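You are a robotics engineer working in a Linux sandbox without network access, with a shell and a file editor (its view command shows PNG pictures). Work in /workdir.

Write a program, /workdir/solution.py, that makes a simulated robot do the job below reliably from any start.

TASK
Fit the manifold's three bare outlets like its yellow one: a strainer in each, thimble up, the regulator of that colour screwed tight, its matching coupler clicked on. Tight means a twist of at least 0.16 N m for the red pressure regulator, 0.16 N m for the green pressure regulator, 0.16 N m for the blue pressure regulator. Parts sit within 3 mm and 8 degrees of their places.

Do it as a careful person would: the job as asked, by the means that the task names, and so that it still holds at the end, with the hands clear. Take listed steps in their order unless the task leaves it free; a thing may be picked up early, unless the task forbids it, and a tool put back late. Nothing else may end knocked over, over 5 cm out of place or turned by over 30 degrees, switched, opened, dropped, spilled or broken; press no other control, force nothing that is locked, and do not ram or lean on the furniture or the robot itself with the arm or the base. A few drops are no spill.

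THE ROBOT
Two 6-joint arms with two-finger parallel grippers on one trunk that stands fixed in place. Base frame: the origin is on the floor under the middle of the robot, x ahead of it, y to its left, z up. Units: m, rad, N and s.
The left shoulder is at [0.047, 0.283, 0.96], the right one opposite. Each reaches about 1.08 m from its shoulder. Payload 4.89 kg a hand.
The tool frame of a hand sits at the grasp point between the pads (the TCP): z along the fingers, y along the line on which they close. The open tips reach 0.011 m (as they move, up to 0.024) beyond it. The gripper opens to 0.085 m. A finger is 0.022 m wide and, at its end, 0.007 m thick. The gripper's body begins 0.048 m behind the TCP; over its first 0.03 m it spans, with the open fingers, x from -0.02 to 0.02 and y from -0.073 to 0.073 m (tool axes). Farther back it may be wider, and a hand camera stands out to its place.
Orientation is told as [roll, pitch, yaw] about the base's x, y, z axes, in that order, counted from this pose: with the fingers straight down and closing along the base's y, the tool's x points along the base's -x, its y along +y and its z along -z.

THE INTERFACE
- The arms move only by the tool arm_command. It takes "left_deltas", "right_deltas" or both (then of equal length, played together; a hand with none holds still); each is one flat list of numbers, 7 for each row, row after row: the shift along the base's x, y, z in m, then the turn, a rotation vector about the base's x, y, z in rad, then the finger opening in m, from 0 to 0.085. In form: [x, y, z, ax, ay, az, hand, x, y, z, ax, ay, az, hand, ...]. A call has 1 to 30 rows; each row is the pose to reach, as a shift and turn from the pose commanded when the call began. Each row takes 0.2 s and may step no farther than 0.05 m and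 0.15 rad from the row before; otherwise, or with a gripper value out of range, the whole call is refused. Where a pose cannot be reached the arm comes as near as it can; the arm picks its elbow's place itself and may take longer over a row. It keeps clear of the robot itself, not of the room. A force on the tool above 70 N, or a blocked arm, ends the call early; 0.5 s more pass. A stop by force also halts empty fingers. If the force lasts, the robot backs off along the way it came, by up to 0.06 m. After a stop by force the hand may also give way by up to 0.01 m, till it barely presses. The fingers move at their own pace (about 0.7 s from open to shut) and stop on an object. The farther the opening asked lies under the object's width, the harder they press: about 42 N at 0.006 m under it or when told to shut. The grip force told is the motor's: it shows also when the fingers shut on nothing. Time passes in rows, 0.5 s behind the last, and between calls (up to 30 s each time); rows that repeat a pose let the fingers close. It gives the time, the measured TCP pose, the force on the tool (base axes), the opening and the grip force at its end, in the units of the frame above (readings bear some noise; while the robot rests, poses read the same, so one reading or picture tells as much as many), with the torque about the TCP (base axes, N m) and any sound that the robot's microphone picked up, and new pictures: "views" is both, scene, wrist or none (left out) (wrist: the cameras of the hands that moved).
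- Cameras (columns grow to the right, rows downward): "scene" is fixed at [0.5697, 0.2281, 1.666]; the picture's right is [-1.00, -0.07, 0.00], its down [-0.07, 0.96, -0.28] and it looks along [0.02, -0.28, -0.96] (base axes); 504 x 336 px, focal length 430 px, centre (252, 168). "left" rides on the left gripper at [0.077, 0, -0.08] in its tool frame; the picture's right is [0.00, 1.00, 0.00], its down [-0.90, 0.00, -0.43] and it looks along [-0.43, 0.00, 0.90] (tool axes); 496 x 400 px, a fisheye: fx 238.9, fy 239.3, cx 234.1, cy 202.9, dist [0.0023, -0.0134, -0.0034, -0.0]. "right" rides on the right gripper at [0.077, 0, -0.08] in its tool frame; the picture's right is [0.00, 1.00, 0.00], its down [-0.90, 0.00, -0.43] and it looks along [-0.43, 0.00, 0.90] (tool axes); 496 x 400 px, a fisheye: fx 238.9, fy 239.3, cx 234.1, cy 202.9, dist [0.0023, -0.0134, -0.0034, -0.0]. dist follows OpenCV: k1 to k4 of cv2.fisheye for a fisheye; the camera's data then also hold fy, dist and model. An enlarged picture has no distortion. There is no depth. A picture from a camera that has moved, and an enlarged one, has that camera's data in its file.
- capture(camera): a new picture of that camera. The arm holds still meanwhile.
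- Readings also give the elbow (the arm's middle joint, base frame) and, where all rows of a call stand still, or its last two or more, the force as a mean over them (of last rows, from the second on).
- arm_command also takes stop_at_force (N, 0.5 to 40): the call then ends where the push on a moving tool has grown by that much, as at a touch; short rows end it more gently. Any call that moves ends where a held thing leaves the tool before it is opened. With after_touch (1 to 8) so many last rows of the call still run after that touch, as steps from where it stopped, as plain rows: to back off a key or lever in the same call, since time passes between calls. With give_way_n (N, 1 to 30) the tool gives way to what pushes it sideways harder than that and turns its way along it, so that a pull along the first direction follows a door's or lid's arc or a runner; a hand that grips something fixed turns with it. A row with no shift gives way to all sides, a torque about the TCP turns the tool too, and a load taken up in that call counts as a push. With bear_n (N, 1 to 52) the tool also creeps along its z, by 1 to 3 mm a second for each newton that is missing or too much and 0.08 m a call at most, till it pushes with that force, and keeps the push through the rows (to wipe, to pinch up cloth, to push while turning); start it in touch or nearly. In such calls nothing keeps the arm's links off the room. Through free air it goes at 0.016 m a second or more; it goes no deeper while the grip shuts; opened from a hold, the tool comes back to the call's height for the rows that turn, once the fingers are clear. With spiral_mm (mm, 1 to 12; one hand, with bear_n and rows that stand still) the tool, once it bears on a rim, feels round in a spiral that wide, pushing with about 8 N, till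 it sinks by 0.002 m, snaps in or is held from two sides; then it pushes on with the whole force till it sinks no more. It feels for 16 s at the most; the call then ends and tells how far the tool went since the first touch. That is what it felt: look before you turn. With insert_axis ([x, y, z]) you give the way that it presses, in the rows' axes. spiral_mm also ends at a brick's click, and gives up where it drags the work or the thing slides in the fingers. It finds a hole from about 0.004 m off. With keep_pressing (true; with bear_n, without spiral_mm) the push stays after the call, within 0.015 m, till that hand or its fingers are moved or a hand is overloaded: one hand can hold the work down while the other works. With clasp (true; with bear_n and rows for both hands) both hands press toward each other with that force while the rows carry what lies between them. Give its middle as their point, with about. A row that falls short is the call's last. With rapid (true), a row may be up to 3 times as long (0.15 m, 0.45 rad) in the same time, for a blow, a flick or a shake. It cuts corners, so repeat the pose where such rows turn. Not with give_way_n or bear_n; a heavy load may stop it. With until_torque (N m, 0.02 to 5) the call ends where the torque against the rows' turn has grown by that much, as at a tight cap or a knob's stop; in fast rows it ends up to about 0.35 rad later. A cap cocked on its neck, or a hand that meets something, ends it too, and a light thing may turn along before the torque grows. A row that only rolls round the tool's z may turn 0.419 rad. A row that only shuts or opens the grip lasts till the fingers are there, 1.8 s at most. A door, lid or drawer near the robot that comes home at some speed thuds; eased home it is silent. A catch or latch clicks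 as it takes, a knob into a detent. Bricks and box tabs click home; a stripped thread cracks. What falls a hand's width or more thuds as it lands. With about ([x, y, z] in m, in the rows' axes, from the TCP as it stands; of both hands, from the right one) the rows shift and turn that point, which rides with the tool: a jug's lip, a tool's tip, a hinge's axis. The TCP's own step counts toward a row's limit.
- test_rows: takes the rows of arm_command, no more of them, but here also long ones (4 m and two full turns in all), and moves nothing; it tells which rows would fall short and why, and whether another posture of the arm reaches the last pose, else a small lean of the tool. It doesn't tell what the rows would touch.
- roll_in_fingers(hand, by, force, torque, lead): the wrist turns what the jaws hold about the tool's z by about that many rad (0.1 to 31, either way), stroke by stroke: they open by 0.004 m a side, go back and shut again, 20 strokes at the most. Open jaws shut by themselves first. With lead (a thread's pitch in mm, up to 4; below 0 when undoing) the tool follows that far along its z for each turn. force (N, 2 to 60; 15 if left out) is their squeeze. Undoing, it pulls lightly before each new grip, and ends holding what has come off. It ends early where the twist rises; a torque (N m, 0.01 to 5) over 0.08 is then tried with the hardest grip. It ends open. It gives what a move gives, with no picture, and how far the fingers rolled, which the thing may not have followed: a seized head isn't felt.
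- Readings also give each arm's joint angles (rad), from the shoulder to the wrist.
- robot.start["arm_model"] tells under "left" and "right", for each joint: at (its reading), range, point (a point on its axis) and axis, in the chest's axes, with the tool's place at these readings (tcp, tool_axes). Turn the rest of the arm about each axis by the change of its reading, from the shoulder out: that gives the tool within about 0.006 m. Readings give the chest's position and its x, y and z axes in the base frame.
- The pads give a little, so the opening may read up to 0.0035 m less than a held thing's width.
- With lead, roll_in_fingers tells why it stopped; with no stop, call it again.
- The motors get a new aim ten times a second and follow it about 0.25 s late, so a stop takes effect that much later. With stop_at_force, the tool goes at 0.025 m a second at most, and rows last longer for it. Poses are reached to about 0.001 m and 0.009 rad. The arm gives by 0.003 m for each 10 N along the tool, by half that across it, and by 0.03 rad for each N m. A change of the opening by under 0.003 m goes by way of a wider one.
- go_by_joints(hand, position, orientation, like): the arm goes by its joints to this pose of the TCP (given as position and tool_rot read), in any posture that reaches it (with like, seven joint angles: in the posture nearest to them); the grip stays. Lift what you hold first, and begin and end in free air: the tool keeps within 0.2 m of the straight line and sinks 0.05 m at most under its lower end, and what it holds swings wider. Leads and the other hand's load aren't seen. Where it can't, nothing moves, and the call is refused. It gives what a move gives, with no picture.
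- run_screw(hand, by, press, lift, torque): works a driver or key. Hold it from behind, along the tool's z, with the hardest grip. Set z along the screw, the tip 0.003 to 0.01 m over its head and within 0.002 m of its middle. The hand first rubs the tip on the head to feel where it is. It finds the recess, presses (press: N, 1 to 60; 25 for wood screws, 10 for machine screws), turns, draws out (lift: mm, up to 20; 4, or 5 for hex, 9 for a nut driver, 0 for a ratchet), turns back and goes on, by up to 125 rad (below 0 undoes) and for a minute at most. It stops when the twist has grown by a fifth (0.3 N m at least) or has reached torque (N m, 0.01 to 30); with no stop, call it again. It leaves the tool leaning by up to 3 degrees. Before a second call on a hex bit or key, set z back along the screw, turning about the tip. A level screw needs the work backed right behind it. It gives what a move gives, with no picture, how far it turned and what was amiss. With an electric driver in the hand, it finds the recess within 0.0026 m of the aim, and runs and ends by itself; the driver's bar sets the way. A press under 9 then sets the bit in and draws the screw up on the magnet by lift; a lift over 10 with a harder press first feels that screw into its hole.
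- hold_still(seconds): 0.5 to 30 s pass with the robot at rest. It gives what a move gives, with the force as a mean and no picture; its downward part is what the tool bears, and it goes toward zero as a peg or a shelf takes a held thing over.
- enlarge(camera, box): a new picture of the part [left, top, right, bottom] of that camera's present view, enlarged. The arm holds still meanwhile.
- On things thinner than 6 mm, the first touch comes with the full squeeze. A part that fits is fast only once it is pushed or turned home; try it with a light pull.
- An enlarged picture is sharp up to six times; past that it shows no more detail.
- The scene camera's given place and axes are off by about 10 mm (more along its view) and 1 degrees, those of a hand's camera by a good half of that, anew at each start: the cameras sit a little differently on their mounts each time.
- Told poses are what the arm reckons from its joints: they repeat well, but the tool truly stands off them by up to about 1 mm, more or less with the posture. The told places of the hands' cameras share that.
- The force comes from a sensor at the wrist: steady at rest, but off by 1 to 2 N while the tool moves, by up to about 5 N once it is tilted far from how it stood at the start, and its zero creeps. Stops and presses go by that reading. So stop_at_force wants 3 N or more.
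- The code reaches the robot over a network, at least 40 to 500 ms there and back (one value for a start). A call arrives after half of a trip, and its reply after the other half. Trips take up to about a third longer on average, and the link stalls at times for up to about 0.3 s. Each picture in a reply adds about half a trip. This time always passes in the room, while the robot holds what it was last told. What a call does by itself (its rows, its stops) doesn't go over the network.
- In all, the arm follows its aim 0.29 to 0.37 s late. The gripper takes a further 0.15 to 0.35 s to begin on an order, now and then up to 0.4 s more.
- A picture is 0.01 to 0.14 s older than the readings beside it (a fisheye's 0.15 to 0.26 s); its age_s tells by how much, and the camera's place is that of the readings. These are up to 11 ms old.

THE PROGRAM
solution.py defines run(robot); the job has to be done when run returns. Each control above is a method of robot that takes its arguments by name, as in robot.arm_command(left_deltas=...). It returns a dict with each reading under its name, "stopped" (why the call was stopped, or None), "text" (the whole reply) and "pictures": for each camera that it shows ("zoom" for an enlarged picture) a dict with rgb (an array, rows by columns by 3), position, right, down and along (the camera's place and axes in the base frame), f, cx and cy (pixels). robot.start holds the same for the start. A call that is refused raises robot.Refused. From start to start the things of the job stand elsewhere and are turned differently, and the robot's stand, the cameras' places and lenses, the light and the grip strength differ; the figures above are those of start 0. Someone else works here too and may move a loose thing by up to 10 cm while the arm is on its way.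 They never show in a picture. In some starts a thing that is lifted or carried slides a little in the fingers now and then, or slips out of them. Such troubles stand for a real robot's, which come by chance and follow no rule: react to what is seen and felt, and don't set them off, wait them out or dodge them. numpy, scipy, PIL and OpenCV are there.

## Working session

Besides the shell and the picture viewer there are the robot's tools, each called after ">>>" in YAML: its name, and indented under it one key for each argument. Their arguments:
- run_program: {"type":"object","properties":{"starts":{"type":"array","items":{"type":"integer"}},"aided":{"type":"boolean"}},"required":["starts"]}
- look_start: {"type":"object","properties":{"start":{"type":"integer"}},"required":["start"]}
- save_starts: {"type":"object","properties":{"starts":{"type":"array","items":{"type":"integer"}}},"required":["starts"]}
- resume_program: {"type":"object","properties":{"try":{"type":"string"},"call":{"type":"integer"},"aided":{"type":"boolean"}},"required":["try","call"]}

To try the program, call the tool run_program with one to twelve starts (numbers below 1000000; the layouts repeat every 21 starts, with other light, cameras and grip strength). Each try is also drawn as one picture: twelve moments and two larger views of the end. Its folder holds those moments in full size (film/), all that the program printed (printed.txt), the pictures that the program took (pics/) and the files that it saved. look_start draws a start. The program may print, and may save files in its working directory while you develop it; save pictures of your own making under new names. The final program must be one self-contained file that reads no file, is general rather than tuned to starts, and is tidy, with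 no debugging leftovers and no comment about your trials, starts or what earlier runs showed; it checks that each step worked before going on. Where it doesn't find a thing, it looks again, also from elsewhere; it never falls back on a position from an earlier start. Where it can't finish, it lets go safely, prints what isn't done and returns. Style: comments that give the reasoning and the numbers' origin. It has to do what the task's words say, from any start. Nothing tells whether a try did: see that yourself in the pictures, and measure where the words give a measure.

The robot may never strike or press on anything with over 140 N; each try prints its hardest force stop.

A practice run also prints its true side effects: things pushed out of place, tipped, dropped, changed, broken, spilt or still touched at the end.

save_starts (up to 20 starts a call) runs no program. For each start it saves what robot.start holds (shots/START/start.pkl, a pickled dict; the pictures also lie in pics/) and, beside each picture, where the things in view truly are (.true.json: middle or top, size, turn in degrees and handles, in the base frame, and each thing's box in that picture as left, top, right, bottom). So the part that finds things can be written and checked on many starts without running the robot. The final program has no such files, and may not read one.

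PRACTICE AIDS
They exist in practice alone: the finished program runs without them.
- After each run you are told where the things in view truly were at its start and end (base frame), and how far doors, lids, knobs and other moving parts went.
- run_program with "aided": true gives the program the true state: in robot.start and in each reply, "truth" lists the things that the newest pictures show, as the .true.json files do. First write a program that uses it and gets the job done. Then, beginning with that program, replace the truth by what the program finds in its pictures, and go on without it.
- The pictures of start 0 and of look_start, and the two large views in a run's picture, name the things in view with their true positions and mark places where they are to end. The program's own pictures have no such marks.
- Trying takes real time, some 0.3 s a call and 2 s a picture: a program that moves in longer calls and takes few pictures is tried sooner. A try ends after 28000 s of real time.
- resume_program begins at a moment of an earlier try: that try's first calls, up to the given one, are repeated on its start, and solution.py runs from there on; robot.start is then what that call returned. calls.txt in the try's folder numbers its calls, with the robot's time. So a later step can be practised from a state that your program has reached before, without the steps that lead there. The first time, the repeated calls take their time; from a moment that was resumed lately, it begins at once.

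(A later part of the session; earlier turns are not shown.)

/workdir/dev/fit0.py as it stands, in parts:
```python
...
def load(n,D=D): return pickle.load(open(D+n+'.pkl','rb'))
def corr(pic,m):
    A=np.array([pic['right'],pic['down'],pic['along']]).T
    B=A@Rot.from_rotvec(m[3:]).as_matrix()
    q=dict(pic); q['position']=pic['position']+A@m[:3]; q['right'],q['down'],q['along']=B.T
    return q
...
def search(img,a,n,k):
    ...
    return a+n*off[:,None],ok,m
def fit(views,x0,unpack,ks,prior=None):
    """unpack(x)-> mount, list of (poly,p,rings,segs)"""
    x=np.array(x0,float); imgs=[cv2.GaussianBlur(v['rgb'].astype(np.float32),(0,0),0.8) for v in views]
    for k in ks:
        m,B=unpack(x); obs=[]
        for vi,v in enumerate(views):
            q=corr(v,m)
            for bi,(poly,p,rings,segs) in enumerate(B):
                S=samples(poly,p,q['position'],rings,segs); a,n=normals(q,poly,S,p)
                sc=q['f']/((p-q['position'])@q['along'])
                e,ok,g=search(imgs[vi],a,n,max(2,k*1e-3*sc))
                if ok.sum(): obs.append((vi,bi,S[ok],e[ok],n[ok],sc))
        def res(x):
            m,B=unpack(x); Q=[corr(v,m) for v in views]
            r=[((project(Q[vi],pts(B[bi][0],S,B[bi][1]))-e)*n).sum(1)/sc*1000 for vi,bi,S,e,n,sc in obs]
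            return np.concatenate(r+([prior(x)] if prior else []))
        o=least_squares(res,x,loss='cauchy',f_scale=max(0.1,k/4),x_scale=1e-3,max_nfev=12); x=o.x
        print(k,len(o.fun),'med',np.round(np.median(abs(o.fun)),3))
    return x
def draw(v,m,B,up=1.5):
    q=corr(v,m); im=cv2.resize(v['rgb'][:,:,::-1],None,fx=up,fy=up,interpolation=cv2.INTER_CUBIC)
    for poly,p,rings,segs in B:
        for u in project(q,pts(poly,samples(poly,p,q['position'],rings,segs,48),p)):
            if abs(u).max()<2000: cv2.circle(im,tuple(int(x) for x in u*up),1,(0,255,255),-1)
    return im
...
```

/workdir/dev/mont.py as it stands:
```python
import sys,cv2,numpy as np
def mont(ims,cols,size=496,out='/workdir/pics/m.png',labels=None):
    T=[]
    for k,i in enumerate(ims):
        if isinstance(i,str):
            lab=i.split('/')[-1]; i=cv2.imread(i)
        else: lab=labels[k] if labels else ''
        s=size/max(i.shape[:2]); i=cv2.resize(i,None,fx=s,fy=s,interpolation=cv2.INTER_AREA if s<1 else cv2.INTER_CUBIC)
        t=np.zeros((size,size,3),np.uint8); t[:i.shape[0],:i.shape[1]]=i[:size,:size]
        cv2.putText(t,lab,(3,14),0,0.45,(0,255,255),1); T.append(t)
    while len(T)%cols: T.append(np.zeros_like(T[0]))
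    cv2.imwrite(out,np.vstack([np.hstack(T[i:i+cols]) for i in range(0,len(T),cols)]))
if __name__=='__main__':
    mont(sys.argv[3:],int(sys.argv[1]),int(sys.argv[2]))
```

View /workdir/pics/m.png

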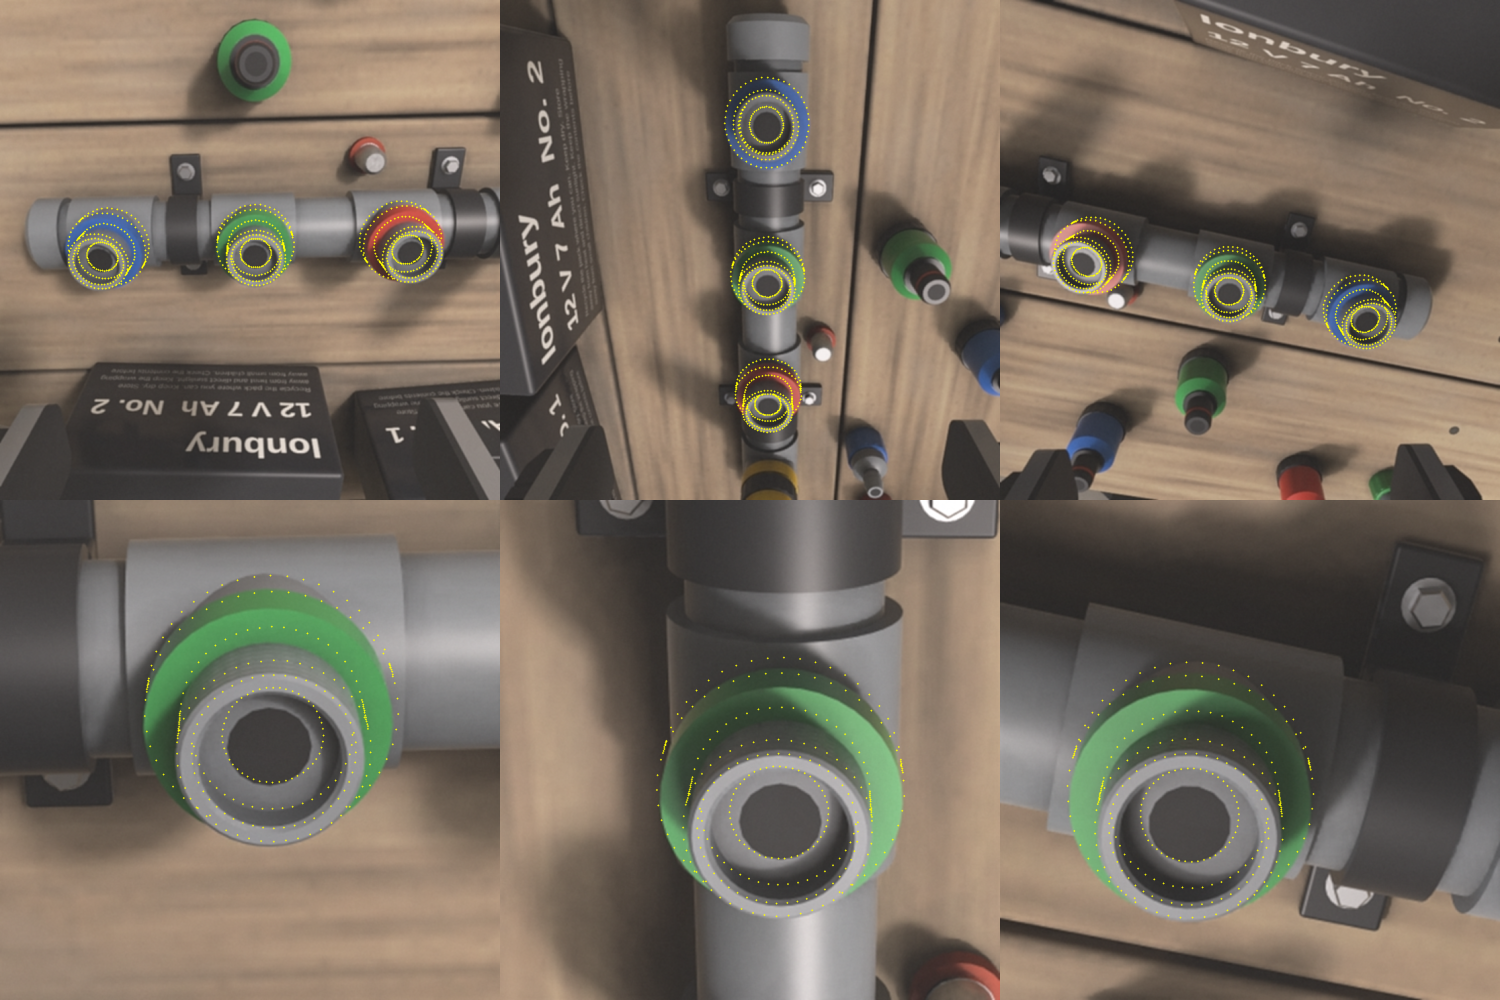

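```bash
cd /workdir; cat > dev/base2.py <<'EOF'
import numpy as np, cv2, pickle
from scipy.spatial.transform import Rotation as Rot
R0 = np.diag([-1.0, 1.0, -1.0])
def Rz(a): return Rot.from_euler('z', a).as_matrix()
def Rt(yaw, tilt=0): return Rz(yaw) @ Rot.from_euler('y', -tilt).as_matrix() @ R0
def project(pic, P):
    d = np.asarray(P, float) - pic['position']
    x, y, z = d @ pic['right'], d @ pic['down'], d @ pic['along']
    if pic.get('model') == 'fisheye':
        r = np.hypot(x, y); th = np.arctan2(r, z); k = pic['dist']
        td = th * (1 + k[0] * th**2 + k[1] * th**4 + k[2] * th**6 + k[3] * th**8)
        s = td / np.maximum(r, 1e-12)
        return np.stack([pic['cx'] + pic['f'] * x * s, pic['cy'] + pic['fy'] * y * s], -1)
    return np.stack([pic['cx'] + pic['f'] * x / z, pic['cy'] + pic.get('fy', pic['f']) * y / z], -1)
class H:
    def __init__(s, robot, h):
        s.r = robot; s.h = h; s.last = robot.start; s.w = min(0.085, robot.start[h + '_width'])
    def pose(s):
        return np.array(s.last[s.h + '_position']), Rot.from_euler('xyz', s.last[s.h + '_tool_rot']).as_matrix() @ R0
    def call(s, name, **kw):
        o = getattr(s.r, name)(**kw)
        if s.h + '_position' in o: s.last = o
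        return o
    def rows(s, rows, **kw):
        return s.call('arm_command', **{s.h + '_deltas': [float(x) for r in rows for x in r]}, **kw)
    def move(s, p=None, R=None, w=None, step=0.04, turn=0.14, hold=0, **kw):
        p0, R_0 = s.pose()
        p = p0 if p is None else np.array(p, float); R = R_0 if R is None else R
        if w is not None: s.w = w
        y0, y1 = (np.arctan2(-M[0, 1], M[1, 1]) for M in (R_0, R))
        S0, S1 = Rz(-y0) @ R_0, Rz(-y1) @ R; sv = Rot.from_matrix(S1 @ S0.T).as_rotvec()
        at = lambda t: (p0 + (p - p0) * t, Rz(y0 + (y1 - y0) * t) @ Rot.from_rotvec(sv * t).as_matrix() @ S0)
        n = max(1, int(np.ceil(max(np.linalg.norm(p - p0) / step, (abs(y1 - y0) + np.linalg.norm(sv)) / turn))))
        if n + hold > 30 or abs(y1 - y0) > 2.8:
            s.move(*at(0.5), w, step, turn); return s.move(p, R, w, step, turn, hold, **kw)
        rows = []
        for i in list(range(1, n + 1)) + [n] * hold:
            q, Q = at(i / n); rows.append([*(q - p0), *Rot.from_matrix(Q @ R_0.T).as_rotvec(), s.w])
        return s.rows(rows, **kw)
    def zoom(s, name, P, rad):
        p, R = s.pose(); pic = dict(s.r.start['pictures'][s.h])
        pic['position'] = p + R @ [0.077, 0, -0.08]
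        pic['right'] = R @ [0, 1, 0]; pic['down'] = R @ [-0.9026, 0, -0.4305]; pic['along'] = R @ [-0.4305, 0, 0.9026]
        u, v = project(pic, P); half = 239 * rad / np.linalg.norm(np.array(P) - pic['position'])
        box = [max(0, u - half), max(0, v - half), min(496, u + half), min(400, v + half)]
        z = s.r.enlarge(camera=s.h, box=[float(x) for x in box])['pictures']['zoom']
        return s.save(name, z)
    def save(s, name, z):
        z['tool'] = s.pose(); z['joints'] = s.last[s.h + '_joint angles']; z['width'] = s.last[s.h + '_width']
        pickle.dump(z, open(name + '.pkl', 'wb')); cv2.imwrite(name + '.png', z['rgb'][:, :, ::-1]); return z
    def show(s, tag=''):
        o = s.last; h = s.h
        print(tag, 't', o['time_s'], 'p', o[h + '_position'], 'r', o[h + '_tool_rot'], 'F', o.get(h + '_mean force', o[h + '_force']), 'T', o[h + '_wrist_torque'], 'w', o[h + '_width'], o[h + '_finger_force'], o['stopped'],
              [l for l in o['text'].split('\n') if not l.startswith(('left', 'right', 'chest', 'time_s'))])
EOF
cat dev/base2.py > solution.py; cat >> solution.py <<'EOF'
def run(robot):
    L, b = H(robot, 'left'), H(robot, 'right')
    L.move([0.45, 0.45, 1.1])
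    M = np.array([0.775, -0.045, 0.79])
    b.move([0.77, -0.05, 0.95], R0)
    for i, (p, R) in enumerate([([0.77, -0.05, 0.91], Rt(0)), ([0.77, -0.05, 0.91], Rt(1.5)), ([0.77, -0.05, 0.91], Rt(-1.5)), ([0.71, -0.05, 0.91], Rt(0)), ([0.85, -0.05, 0.93], Rt(0)), ([0.77, -0.05, 1.0], Rt(0)), ([0.74, -0.05, 0.88], Rt(0, 0.6)), ([0.70, -0.05, 0.87], Rt(0, 0.9)), ([0.78, -0.06, 0.86], Rt(0, 0))]):
        b.move(p, R, hold=3); b.show('m%d' % i)
        b.zoom('m%d' % i, M, 0.10); b.zoom('g%d' % i, M, 0.03)
    p = np.array([0.78, -0.06, 0.86])
    for k in range(4):
        b.move(p, R0, hold=2); b.show('settle')
    for k in range(6):
        b.rows([[0.0002, 0, 0, 0, 0, 0, 0.085]]); b.show('step')
    for k in range(6):
        b.rows([[-0.0002, 0, 0, 0, 0, 0, 0.085]]); b.show('back')
    for k in range(3):
        b.call('hold_still', seconds=1.0); b.show('hold')
    b.move([0.72, 0.0, 0.95], R0)
    b.move([0.62, 0.085, 0.88], Rt(0, 0.9), hold=3); b.zoom('y0', [0.772, 0.092, 0.82], 0.085)
    b.move([0.72, 0.085, 0.95], Rt(0, 0.3), hold=3); b.zoom('y1', [0.772, 0.092, 0.82], 0.085)
    parts = dict(r=[0.634, 0.02, 0.752], c=[0.691, 0.169, 0.744], s=[0.605, 0.152, 0.731])
    for k, P in parts.items():
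        b.move([P[0], P[1], 0.92], R0)
        for i, (yaw, tilt, d, z) in enumerate([(0, 0, 0.0, 0.85), (1.5, 0, 0.0, 0.85), (-1.5, 0, 0.0, 0.85), (0, 0.6, 0.04, 0.83), (0, 0.9, 0.05, 0.81)]):
            b.move([P[0] - d * np.cos(yaw), P[1] - d * np.sin(yaw), z], Rt(yaw, tilt), hold=3)
            b.zoom('%s%d' % (k, i), P, dict(r=0.042, c=0.036, s=0.025)[k])
        b.move([P[0], P[1], 0.92], R0)
    b.move([0.62, 0.09, 0.80], R0, w=0.0, hold=6); b.show('above')
    b.move([0.62, 0.09, 0.752], R0, hold=2); b.show('above')
    b.move([0.62, 0.09, 0.735], step=0.001, stop_at_force=4); b.show('touch')
    b.call('hold_still', seconds=1.0); b.show('hold')
    for k in range(4):
        b.rows([[0, 0, -0.001, 0, 0, 0, 0.0]] * 4); b.show('press')
    b.move([0.62, 0.09, 0.90], R0, hold=2); b.show('above')
EOF
```

```text
(no output)
```

>>> run_program:
  starts: [0]

```text
start 0: the program ran to its end; ended at 172 s after 105 calls; force stops 3, the hardest at 73 N; side effects: none; picture: runs/006_start0/film.png
truly, at the start (base frame, m): thimble strainer middle [0.686, 0.245, 0.731], turned 5.0 degrees; thimble strainer middle [0.742, 0.016, 0.731], turned -27.0 degrees; thimble strainer middle [0.605, 0.152, 0.731], turned -29.0 degrees; red pressure regulator middle [0.617, -0.134, 0.752], turned -59.0 degrees; red hose coupler middle [0.691, 0.169, 0.744], turned 37.0 degrees; green pressure regulator middle [0.693, -0.045, 0.752], turned -22.0 degrees; green hose coupler middle [0.62, -0.207, 0.744], turned 42.0 degrees; blue pressure regulator middle [0.634, 0.02, 0.752], turned -19.0 degrees; blue hose coupler middle [0.706, 0.105, 0.744], turned -174.0 degrees
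truly, at the end (base frame, m): thimble strainer middle [0.686, 0.245, 0.731], turned 5.0 degrees; thimble strainer middle [0.742, 0.016, 0.731], turned -27.0 degrees; thimble strainer middle [0.605, 0.152, 0.731], turned -29.0 degrees; red pressure regulator middle [0.617, -0.134, 0.752], turned -59.0 degrees; red hose coupler middle [0.691, 0.169, 0.744], turned 37.0 degrees; green pressure regulator middle [0.693, -0.045, 0.752], turned -22.0 degrees; green hose coupler middle [0.62, -0.207, 0.744], turned 42.0 degrees; blue pressure regulator middle [0.644, 0.068, 0.752], turned -24.0 degrees; blue hose coupler middle [0.706, 0.105, 0.744], turned -174.0 degrees; sealed battery No. 1 middle [0.93, 0.1, 0.77], turned -86.0 degrees; sealed battery No. 2 middle [0.91, -0.08, 0.77], turned -93.0 degrees
old t 53.9 p [0.7794, -0.0594, 0.8597] r [-0.003, -0.007, -0.002] F [-0.65, 0.1, 0.96] T [-0.02, -0.11, 0.02] w 0.0852 0.2 None []
hold t 55.6 p [0.7794, -0.0594, 0.8597] r [-0.003, -0.007, -0.002] F [-0.55, 0.23, 0.78] T [-0.07, -0.09, 0.01] w 0.0852 0.1 None []
hold t 57.2 p [0.7794, -0.0594, 0.8597] r [-0.003, -0.007, -0.002] F [-0.59, 0.33, 0.67] T [-0.04, -0.06, 0.0] w 0.0852 0.0 None []
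above t 136.7 p [0.6202, 0.0901, 0.7997] r [-0.003, 0.002, 0.002] F [-0.01, 0.26, 0.15] T [-0.03, 0.04, 0.0] w 0.0 33.6 None []
above t 138.4 p [0.6234, 0.0923, 0.7891] r [-0.009, -0.028, 0.0] F [-11.9, -8.76, 63.99] T [-0.07, -0.07, 0.0] w 0.0 0.1 stopped in row 4 (right hand): the force on the tool passed its limit at 73 N (the readings are from after the stop); the commanded pose is now the measured one ['stops so far: 1, the hardest at 73 N', 'stopped in row 4 (right hand): the force on the tool passed its limit at 73 N (the readings are from after the stop); the commanded pose is now the measured one']
touch t 161.6 p [0.6206, 0.0908, 0.7447] r [-0.007, -0.039, 0.002] F [0.6, 0.0, 1.1] T [-0.01, 0.07, 0.01] w 0.0 0.0 stopped in row 19 (right hand): the force on the tool changed by as much as was asked; the commanded pose now lies on the row's line, as far along as the tool got ['stops so far: 3, the hardest at 73 N', "stopped in row 19 (right hand): the force on the tool changed by as much as was asked; the commanded pose now lies on the row's line, as far along as the tool got"]
hold t 163.3 p [0.6206, 0.0908, 0.7447] r [-0.007, -0.039, 0.002] F [-0.16, -0.01, 0.66] T [-0.04, -0.08, 0.01] w 0.0 0.0 None ['stops so far: 3, the hardest at 73 N']
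press t 164.8 p [0.6206, 0.0908, 0.7447] r [-0.005, -0.037, 0.002] F [-0.43, 0.4, 2.81] T [-0.07, -0.05, 0.01] w 0.0 0.1 None ['stops so far: 3, the hardest at 73 N']
press t 166.4 p [0.6206, 0.0909, 0.7446] r [-0.005, -0.037, 0.002] F [-1.02, -0.21, 5.26] T [-0.04, -0.04, 0.03] w 0.0 0.0 None ['stops so far: 3, the hardest at 73 N']
press t 168.0 p [0.6206, 0.0909, 0.7446] r [-0.005, -0.037, 0.002] F [-1.49, -0.72, 7.48] T [-0.05, 0.03, 0.02] w 0.0 0.1 None ['stops so far: 3, the hardest at 73 N']
press t 169.5 p [0.6207, 0.0909, 0.7446] r [-0.005, -0.037, 0.003] F [-2.0, -1.29, 9.46] T [-0.06, 0.1, 0.01] w 0.0 0.1 None ['stops so far: 3, the hardest at 73 N']
above t 171.5 p [0.6199, 0.09, 0.8961] r [0.0, 0.002, -0.002] F [-0.33, -0.27, 0.9] T [-0.01, -0.05, -0.03] w 0.0 0.0 None ['stops so far: 3, the hardest at 73 N']
```

```bash
cd /workdir/runs/006_start0; head -28 printed.txt | cut -c1-130; python3 ../../dev/mont.py 5 300 r0.png r1.png r2.png r3.png r4.png c0.png c1.png c2.png c3.png c4.png s0.png s1.png s2.png s3.png s4.png g6.png g7.png g8.png y0.png y1.png
```

```text
m0 t 5.9 p [0.7705, -0.0512, 0.9101] r [0.0, -0.002, -0.005] F [0.35, 0.55, 0.19] T [-0.09, -0.07, 0.01] w 0.0852 0.0 None []
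m1 t 10.0 p [0.7698, -0.0499, 0.9104] r [0.0, 0.0, 1.498] F [-0.29, 0.0, 0.38] T [-0.02, -0.11, -0.01] w 0.0852 0.0 None []
m2 t 17.0 p [0.7701, -0.0503, 0.9103] r [-0.002, 0.002, -1.498] F [-0.44, 0.13, 1.03] T [-0.05, -0.01, 0.0] w 0.0852 0.1 None []
m3 t 21.1 p [0.7103, -0.0498, 0.9096] r [0.002, -0.001, -0.003] F [-0.4, -0.11, 0.88] T [0.04, -0.1, -0.01] w 0.0852 0.1 None []
m4 t 23.7 p [0.8493, -0.0503, 0.9302] r [0.0, 0.0, 0.004] F [-0.46, 0.19, 0.8] T [-0.02, -0.12, 0.0] w 0.0852 0.0 None []
m5 t 26.2 p [0.7694, -0.0493, 1.0] r [0.002, -0.004, -0.005] F [-0.75, 0.29, 0.85] T [-0.17, -0.05, -0.01] w 0.0852 0.0 None []
m6 t 29.0 p [0.7408, -0.0506, 0.8804] r [-0.004, -0.594, 0.002] F [-0.06, -0.85, 2.21] T [0.16, 0.15, 0.17] w 0.0852 0.2 None []
m7 t 31.5 p [0.6999, -0.0494, 0.8701] r [0.0, -0.901, 0.002] F [0.07, -1.78, 3.01] T [0.24, 0.2, 0.34] w 0.0852 0.0 None []
m8 t 34.7 p [0.7804, -0.0606, 0.8595] r [-0.004, -0.005, -0.002] F [-0.47, 0.29, 0.75] T [0.02, -0.02, -0.02] w 0.0852 0.1 None []
settle t 36.6 p [0.7794, -0.0594, 0.8603] r [-0.004, 0.001, -0.002] F [-0.16, -0.46, 0.75] T [0.1, 0.04, 0.0] w 0.0852 0.0 None []
settle t 37.9 p [0.7805, -0.0604, 0.8605] r [0.005, 0.003, 0.007] F [-0.05, 0.01, 0.59] T [0.01, 0.01, 0.01] w 0.0852 0.0 None []
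settle t 39.3 p [0.7806, -0.0603, 0.8595] r [0.005, 0.003, -0.002] F [-0.35, 0.27, 0.44] T [-0.05, -0.07, 0.01] w 0.0852 0.1 None 
settle t 40.7 p [0.7794, -0.0594, 0.8597] r [-0.004, -0.007, -0.002] F [-0.48, -0.07, 0.52] T [0.07, -0.11, 0.0] w 0.0852 0.1 None
step t 41.7 p [0.7794, -0.0594, 0.8597] r [-0.004, -0.007, -0.002] F [-0.7, -0.4, 0.4] T [0.07, -0.13, 0.0] w 0.0852 0.1 None []
step t 42.6 p [0.7794, -0.0594, 0.8597] r [-0.004, -0.007, -0.002] F [-0.4, -0.5, 0.5] T [0.09, -0.08, 0.01] w 0.0852 0.0 None []
step t 43.6 p [0.7794, -0.0594, 0.8597] r [-0.004, -0.007, -0.002] F [-1.0, -0.4, 0.6] T [0.07, -0.17, 0.0] w 0.0852 0.1 None []
step t 44.6 p [0.7804, -0.0594, 0.8598] r [-0.003, -0.005, -0.002] F [-0.8, 0.5, 0.4] T [-0.05, -0.14, 0.0] w 0.0852 0.0 None []
step t 45.5 p [0.7804, -0.0593, 0.8599] r [-0.003, -0.007, -0.002] F [-0.7, 0.5, 0.2] T [-0.05, -0.12, 0.0] w 0.0852 0.0 None []
step t 46.5 p [0.7804, -0.0594, 0.8599] r [-0.003, -0.007, -0.002] F [-0.5, 0.0, 0.5] T [0.01, -0.09, -0.01] w 0.0852 0.0 None []
back t 47.5 p [0.7804, -0.0594, 0.8599] r [-0.003, -0.007, -0.002] F [-0.8, 0.1, 0.5] T [0.01, -0.13, -0.01] w 0.0852 0.1 None []
back t 48.4 p [0.7804, -0.0594, 0.8599] r [-0.003, -0.007, -0.002] F [-0.2, 0.1, 0.9] T [0.01, -0.05, 0.01] w 0.0852 0.2 None []
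back t 49.4 p [0.7804, -0.0594, 0.8599] r [-0.003, -0.007, -0.002] F [-0.5, -0.1, 1.0] T [0.03, -0.09, 0.0] w 0.0852 0.1 None []
back t 50.3 p [0.7804, -0.0593, 0.8599] r [-0.003, -0.007, -0.002] F [-0.5, 0.2, 0.8] T [-0.01, -0.09, 0.0] w 0.0852 0.0 None []
back t 51.3 p [0.7794, -0.0594, 0.8598] r [-0.003, -0.007, -0.002] F [-0.9, 0.3, 0.7] T [-0.02, -0.12, 0.01] w 0.0852 0.0 None []
back t 52.2 p [0.7794, -0.0594, 0.8597] r [-0.003, -0.007, -0.002] F [-0.7, 0.0, 0.8] T [0.03, -0.1, 0.01] w 0.0852 0.1 None []
hold t 53.9 p [0.7794, -0.0594, 0.8597] r [-0.003, -0.007, -0.002] F [-0.65, 0.1, 0.96] T [-0.02, -0.11, 0.02] w 0.0852 0.2 None [
hold t 55.6 p [0.7794, -0.0594, 0.8597] r [-0.003, -0.007, -0.002] F [-0.55, 0.23, 0.78] T [-0.07, -0.09, 0.01] w 0.0852 0.1 None 
hold t 57.2 p [0.7794, -0.0594, 0.8597] r [-0.003, -0.007, -0.002] F [-0.59, 0.33, 0.67] T [-0.04, -0.06, 0.0] w 0.0852 0.0 None [
```

View /workdir/pics/m.png

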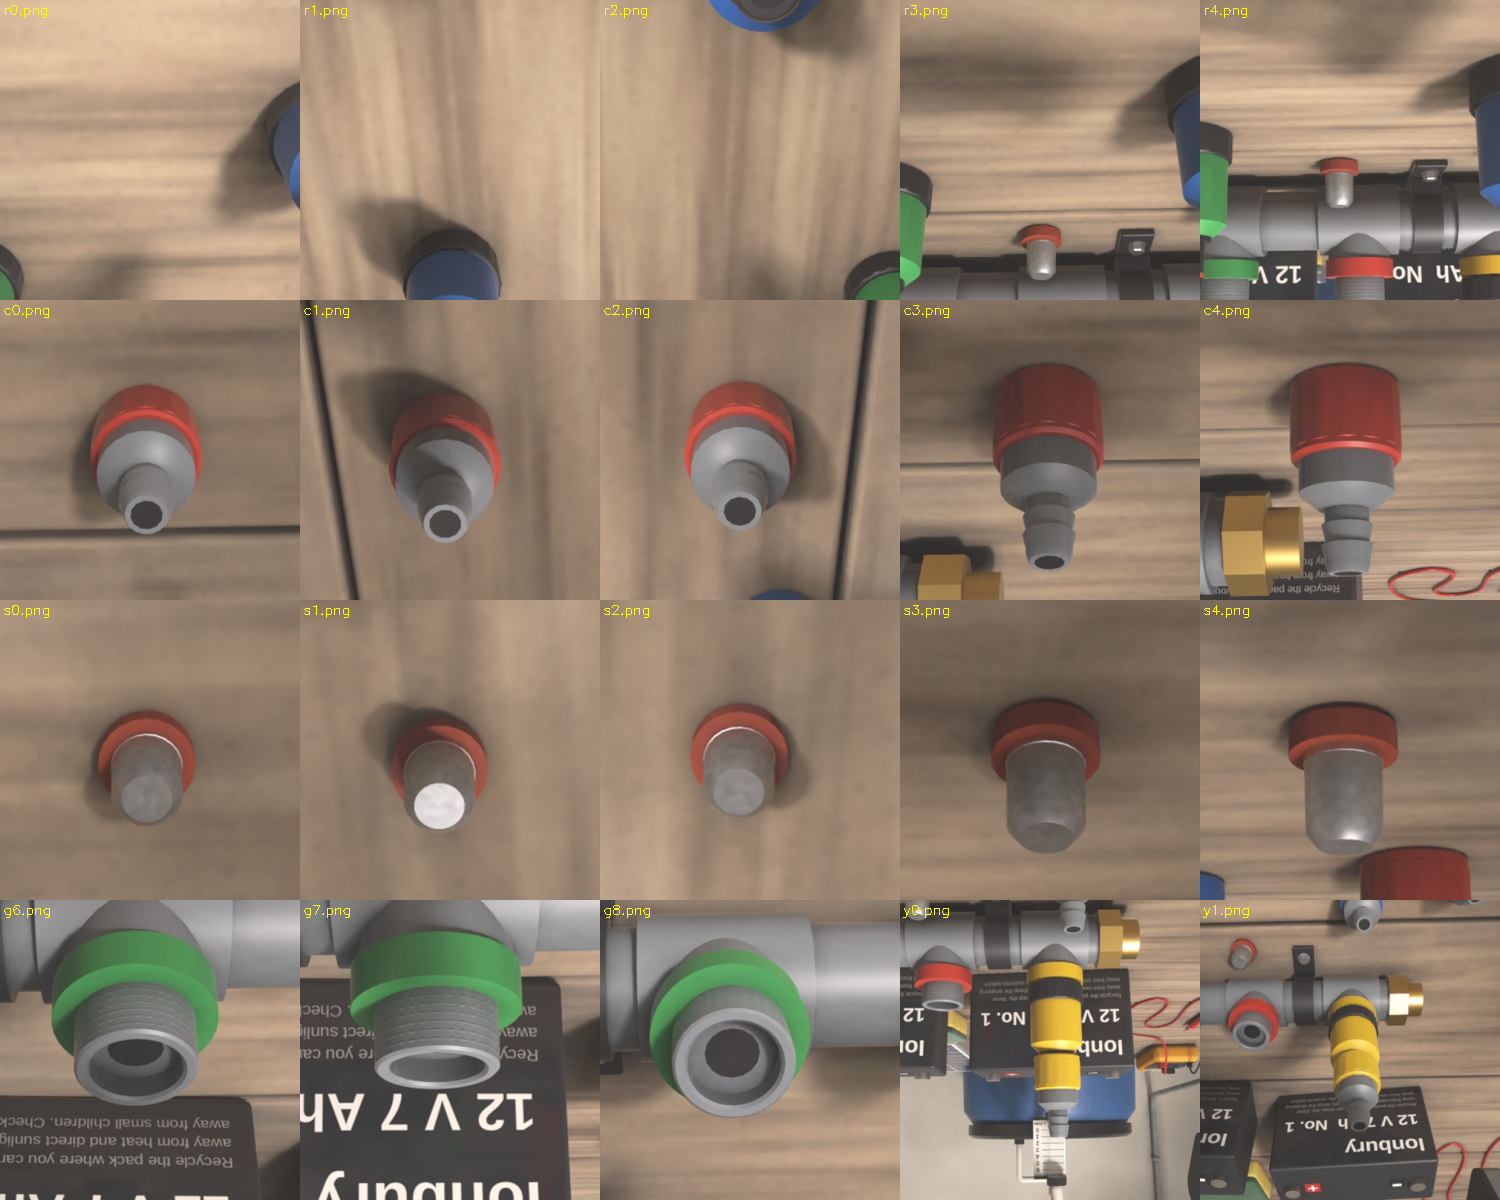

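```bash
cd /workdir/dev; cat > t2.py <<'EOF'
from fit0 import *
np.set_printoptions(suppress=True,linewidth=150)
D6='/workdir/runs/006_start0/'
names=['m%d'%i for i in range(9)]+['g%d'%i for i in range(9)]
V=[load(n,D6) for n in names]
x0=np.array([0.001,-0.001,-0.0027,-0.0164,0.005,0.002]+[0.7764,-0.1128,0.7749,-0.0452,0.7736,0.0219,0.800]+[0.0060,0.005,0.0102,0.0130,0.012,0.0175,0.008])
def unpack(x):
    rh,dp,rb,rs,ls,rr,hr=x[13:20]
    poly=np.array([(0,-0.04),(0.015,-0.04),(0.015,-ls-hr),(rr,-ls-hr),(rr,-ls),(rs,-ls),(rs,0),(rb,0),(rb,-dp),(rh,-dp),(0,-dp)])
    return x[:6],[(poly,np.array([x[6+2*i],x[7+2*i],x[12]]),RINGS,SEGS) for i in range(3)]
RINGS,SEGS=[6,7],[]
def prior(x): return np.r_[x[:3]/0.02,x[3:6]/0.05,(x[13:]-x0[13:])/W]
W=1e-6
s=496/380; t=496/300
obs=[(0,0,76*s,201*s),(0,1,194*s,197*s),(0,2,314*s,193*s),(15,1,135*t,168*t),(16,1,138*t,166*t),(17,1,134*t,162*t)]
def r0(x):
    m,B=unpack(x)
    return np.r_[np.concatenate([project(corr(V[v],m),B[b][1])-[u,w] for v,b,u,w in obs]),prior(x),(x[:13]-x0[:13])/0.003]
x=least_squares(r0,x0,x_scale=1e-3).x; print(np.round(x*1000,2))
x=fit(V,x,unpack,[2,1.5,1.0,1.0,0.7],prior); print(np.round(x*1000,2)); W=0.003; RINGS,SEGS=[3,4,5,6,7,8,9],[3,5]
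x=fit(V,x,unpack,[1.5,1.0,1.0,0.7,0.5,0.3],prior); print(np.round(x*1000,2))
m,B=unpack(x); np.save('x_out.npy',x)
mont([draw(V[i],m,B) for i in (0,2,10,15,16,17)],3,500)
EOF
time python3 t2.py
```

```text
[  -0.75   -0.99    4.07  -20.04   -6.15    1.99  778.37 -114.78  778.29  -49.48  774.53   30.06  795.81    6.      5.     10.2    13.     12.
   17.5     8.  ]
2 4840 med 0.718
1.5 4621 med 0.549
1.0 4141 med 0.419
1.0 4166 med 0.42
0.7 4067 med 0.392
[  -0.21   -0.9     1.54  -20.48   -5.19   12.84  777.47 -115.34  778.55  -48.46  775.8    31.87  796.      6.      5.     10.2    13.     12.
   17.5     8.  ]
1.5 12164 med 0.541
1.0 10827 med 0.396
1.0 10842 med 0.396
0.7 10567 med 0.35
0.5 10290 med 0.326
0.3 9861 med 0.289
[  -1.09   -2.16    2.03  -22.19   -2.49   12.4   777.75 -115.56  778.79  -48.97  775.98   31.82  794.6     5.76    5.26    9.7    12.74   12.14
   17.54    8.91]
real	0m9.438s
user	0m16.433s
sys	0m0.231s
```

View /workdir/pics/m.png

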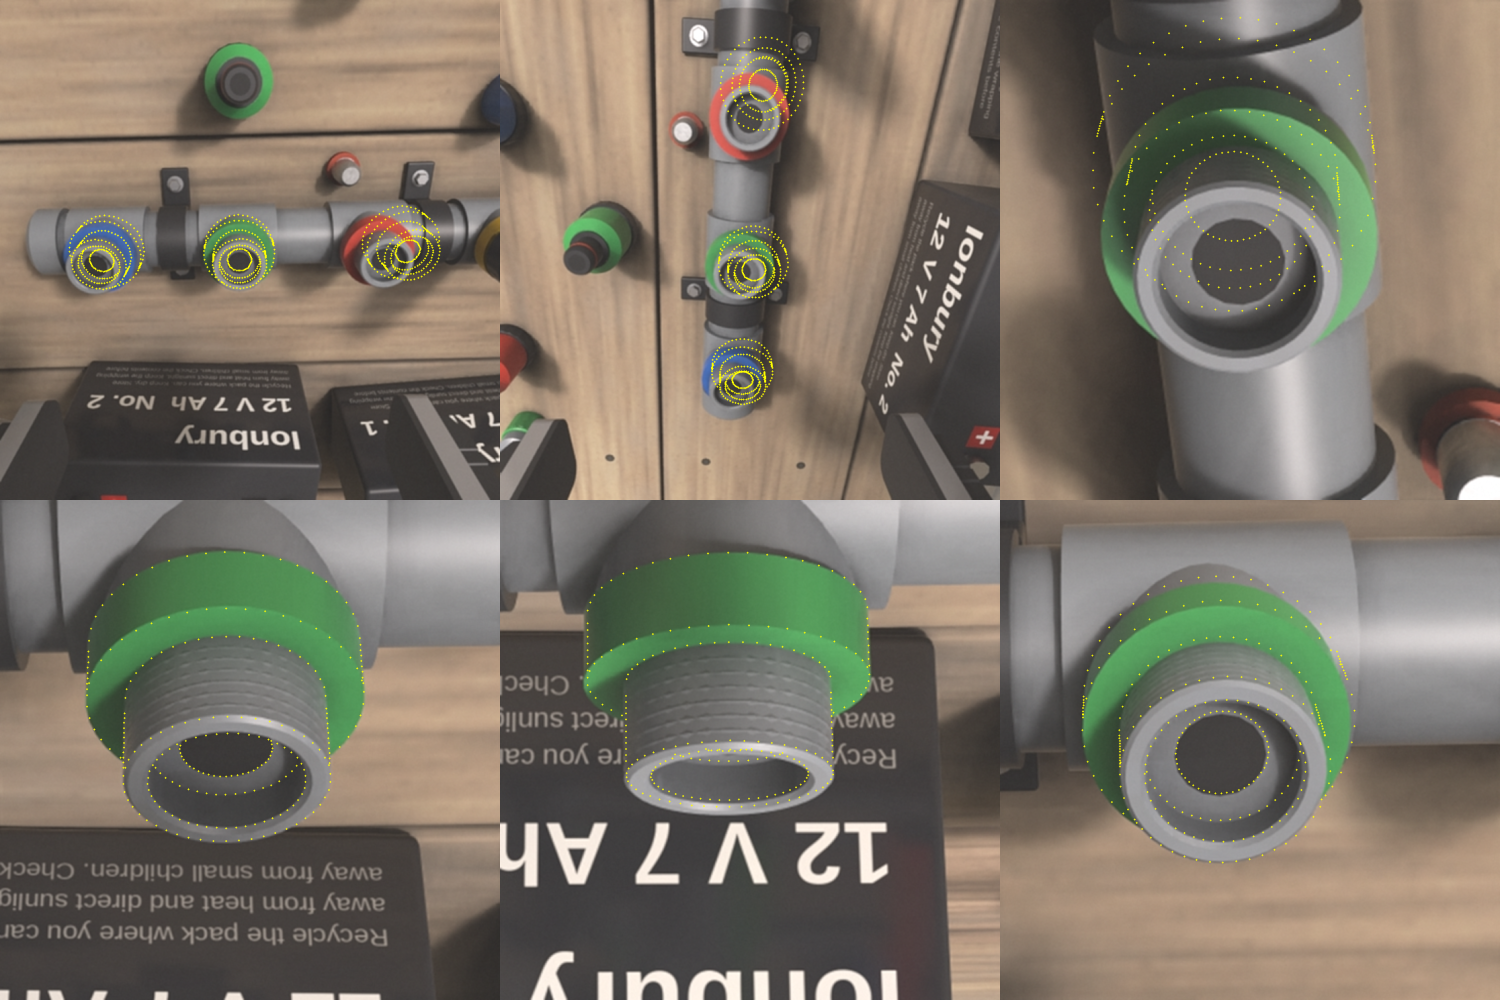

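```bash
cd /workdir/dev; python3 - <<'EOF'
s=open('fit0.py').read()
s=s.replace("def fit(views,x0,unpack,ks,prior=None):",'''def snap(img,a,n,K):
    gx=cv2.Sobel(img,cv2.CV_32F,1,0)/8; gy=cv2.Sobel(img,cv2.CV_32F,0,1)/8
    K=int(K); pad=K+2; tot=np.zeros((2*K+1,2*K+1),np.float32); H,W=img.shape[:2]
    gx=np.pad(gx,((pad,pad),(pad,pad),(0,0))); gy=np.pad(gy,((pad,pad),(pad,pad),(0,0)))
    for (u,v),m in zip(np.floor(a).astype(int),n):
        if 0<=u<W and 0<=v<H:
            sl=(slice(v+2,v+2*K+3),slice(u+2,u+2*K+3))
            g=np.linalg.norm(gx[sl]*m[0]+gy[sl]*m[1],axis=2); tot+=g/(g+4)
    j,i=np.unravel_index(tot.argmax(),tot.shape); return np.array([i-K,j-K])
def fit(views,x0,unpack,ks,prior=None,K=0):''')
s=s.replace("                e,ok,g=search(","                if K: a=a+snap(cv2.GaussianBlur(imgs[vi],(0,0),max(0.5,0.25e-3*sc)),a,n,K*1e-3*sc)\n                e,ok,g=search(")
open('fit0.py','w').write(s)
s=open('t2.py').read()
s=s.replace("x=least_squares(r0,x0,x_scale=1e-3).x; print(np.round(x*1000,2))","x=x0.copy(); x[:13]=np.array([0,-1,1,-20,0,0,779,-118,778,-48,776,22,795])/1000\nx=fit(V,x,unpack,[1.0,1.0],prior,K=7); print(np.round(x*1000,2))")
s=s.replace("[2,1.5,1.0,1.0,0.7]","[1.0,0.7]").replace("RINGS,SEGS=[6,7],[]","RINGS,SEGS=[3,4,5,6,7,9],[3,5]").replace("[1.5,1.0,1.0,0.7,0.5,0.3]","[1.0,0.7,0.5,0.3]")
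open('t2.py','w').write(s)
EOF
time python3 t2.py
```

```text
1.0 12518 med 0.147
1.0 12884 med 0.146
[   2.01   -6.87   -1.91  -11.79    0.05   15.72  775.2  -117.18  775.09  -45.13  775.03   27.01  788.34    5.81    5.     10.2    13.     12.
   18.09    8.  ]
1.0 12908 med 0.146
0.7 12882 med 0.144
[   2.01   -6.86   -1.91  -11.76    0.04   15.59  775.22 -117.19  775.1   -45.14  775.03   27.    788.33    5.81    5.     10.2    13.     12.
   18.09    8.  ]
1.0 13976 med 0.139
0.7 13958 med 0.138
0.5 13922 med 0.13
0.3 13794 med 0.124
[   2.03   -6.78   -1.81  -11.44    0.     15.7   775.21 -117.16  775.12  -45.16  775.06   26.98  788.52    5.82    5.27   10.02   12.98   12.29
   18.03    8.92]
real	0m8.607s
user	0m12.491s
sys	0m0.370s
```

View /workdir/pics/m.png

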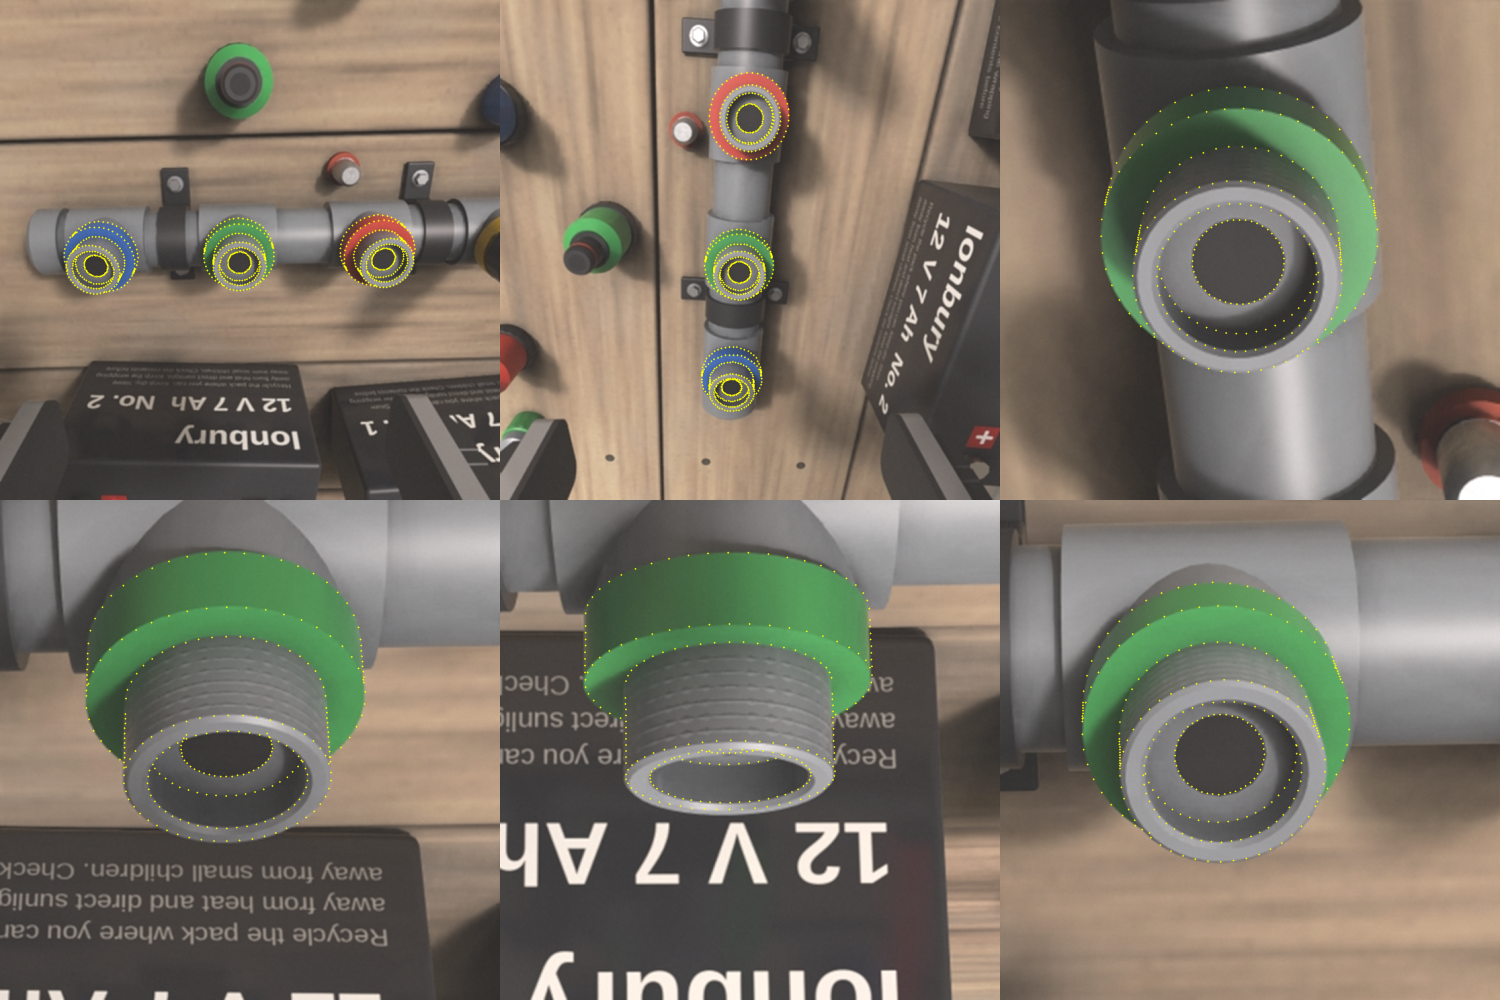

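```bash
cd /workdir/dev; cat > t3.py <<'EOF'
from fit0 import *
np.set_printoptions(suppress=True,linewidth=150)
D6='/workdir/runs/006_start0/'
m=np.load('x_out.npy')[:6]
def side(v,p,rad=0.025,h0=-0.008,h1=0.072,sc=8000):
    # rectify onto the plane through the axis that faces the camera
    q=corr(v,m); d=q['position']-p; d[2]=0; d/=np.linalg.norm(d); e=np.cross([0,0,1],d)
    a=np.arange(-rad,rad,1/sc); z=np.arange(h1,h0,-1/sc); A,Z=np.meshgrid(a,z)
    uv=project(q,p+A[...,None]*e+Z[...,None]*np.array([0,0,1.])).astype(np.float32)-0.5
    return cv2.remap(v['rgb'],uv[...,0],uv[...,1],cv2.INTER_CUBIC)[:,:,::-1].copy()
out=[]
def run(V,p0,prof,rings,segs,tie,K=3):
    prof=np.array(prof,float)/1000
    ur=sorted(set(prof[:,0])-{0}); uh=sorted(set(prof[:,1]))
    x0=np.r_[p0,ur,uh]
    def unpack(x):
        R=dict(zip(ur,x[2:])); R[0]=0; Hh=dict(zip(uh,x[2+len(ur):]))
        return m,[(np.array([(R[r],Hh[h]) for r,h in prof]),np.array([x[0],x[1],tie]),rings,segs)]
    W=[1e-6]
    prior=lambda x:(x[2:]-x0[2:])/W[0]
    x=fit(V,x0,unpack,[1.0],prior,K=K); W[0]=0.003
    x=fit(V,x,unpack,[1.5,1.0,1.0,0.7,0.5,0.3],prior)
    _,B=unpack(x); print(B[0][1],np.round(B[0][0]*1000,2).tolist())
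    out.extend(draw(v,m,B) for v in V[-3:]+V[:1])
run([load('s%d'%i,D6) for i in range(5)],[0.605,0.152],[(0,0),(9.5,0),(9.5,5),(6.5,5),(6.5,19),(4.5,22),(0,22)],[1,2,3,5],[1,3,4],0.72)
run([load('c%d'%i,D6) for i in range(5)],[0.691,0.169],[(0,0),(14,0),(14,21),(13,22),(11.5,22),(11.5,30),(6,35),(5.5,35),(5.5,38),(6.1,38),(5.6,43),(6.2,43),(5.2,49),(3.6,49),(0,49)],[1,2,3,4,5,12,13],[1,4,5,9,11],0.72)
run([load('r%d'%i) for i in range(4)],[0.617,-0.134],[(0,0),(17.5,0),(17.5,12),(15.5,12),(15.5,39),(11,44),(9.5,44),(9.5,47),(8,47),(8,58),(8,59.5),(8,62),(6,64.5),(0,64.5)],[1,2,3,4,6,7,9,10],[1,3,4,6,8,10],0.72)
mont(out,4,380)
EOF
time python3 t3.py | grep -v med
```

```text
[0.60530371 0.15327877 0.72      ] [[0.0, 1.42], [9.48, 1.42], [9.48, 7.18], [6.82, 7.18], [6.82, 20.77], [4.59, 23.74], [0.0, 23.74]]
[0.69068393 0.17042707 0.72      ] [[0.0, 1.55], [14.05, 1.55], [14.05, 21.31], [12.99, 22.09], [11.99, 22.09], [11.99, 30.1], [6.05, 35.06], [5.5, 35.06], [5.5, 37.99], [5.87, 37.99], [5.71, 43.04], [6.78, 43.04], [4.79, 50.11], [3.5, 50.11], [0.0, 50.11]]
[ 0.61685848 -0.13396593  0.72      ] [[0.0, 0.91], [17.47, 0.91], [17.47, 13.24], [16.03, 13.24], [16.03, 38.88], [11.09, 43.59], [10.49, 43.59], [10.49, 46.09], [7.94, 46.09], [7.94, 57.92], [7.94, 60.01], [7.94, 62.0], [6.0, 64.5], [0.0, 64.5]]
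real	0m2.379s
user	0m4.184s
sys	0m0.098s
```

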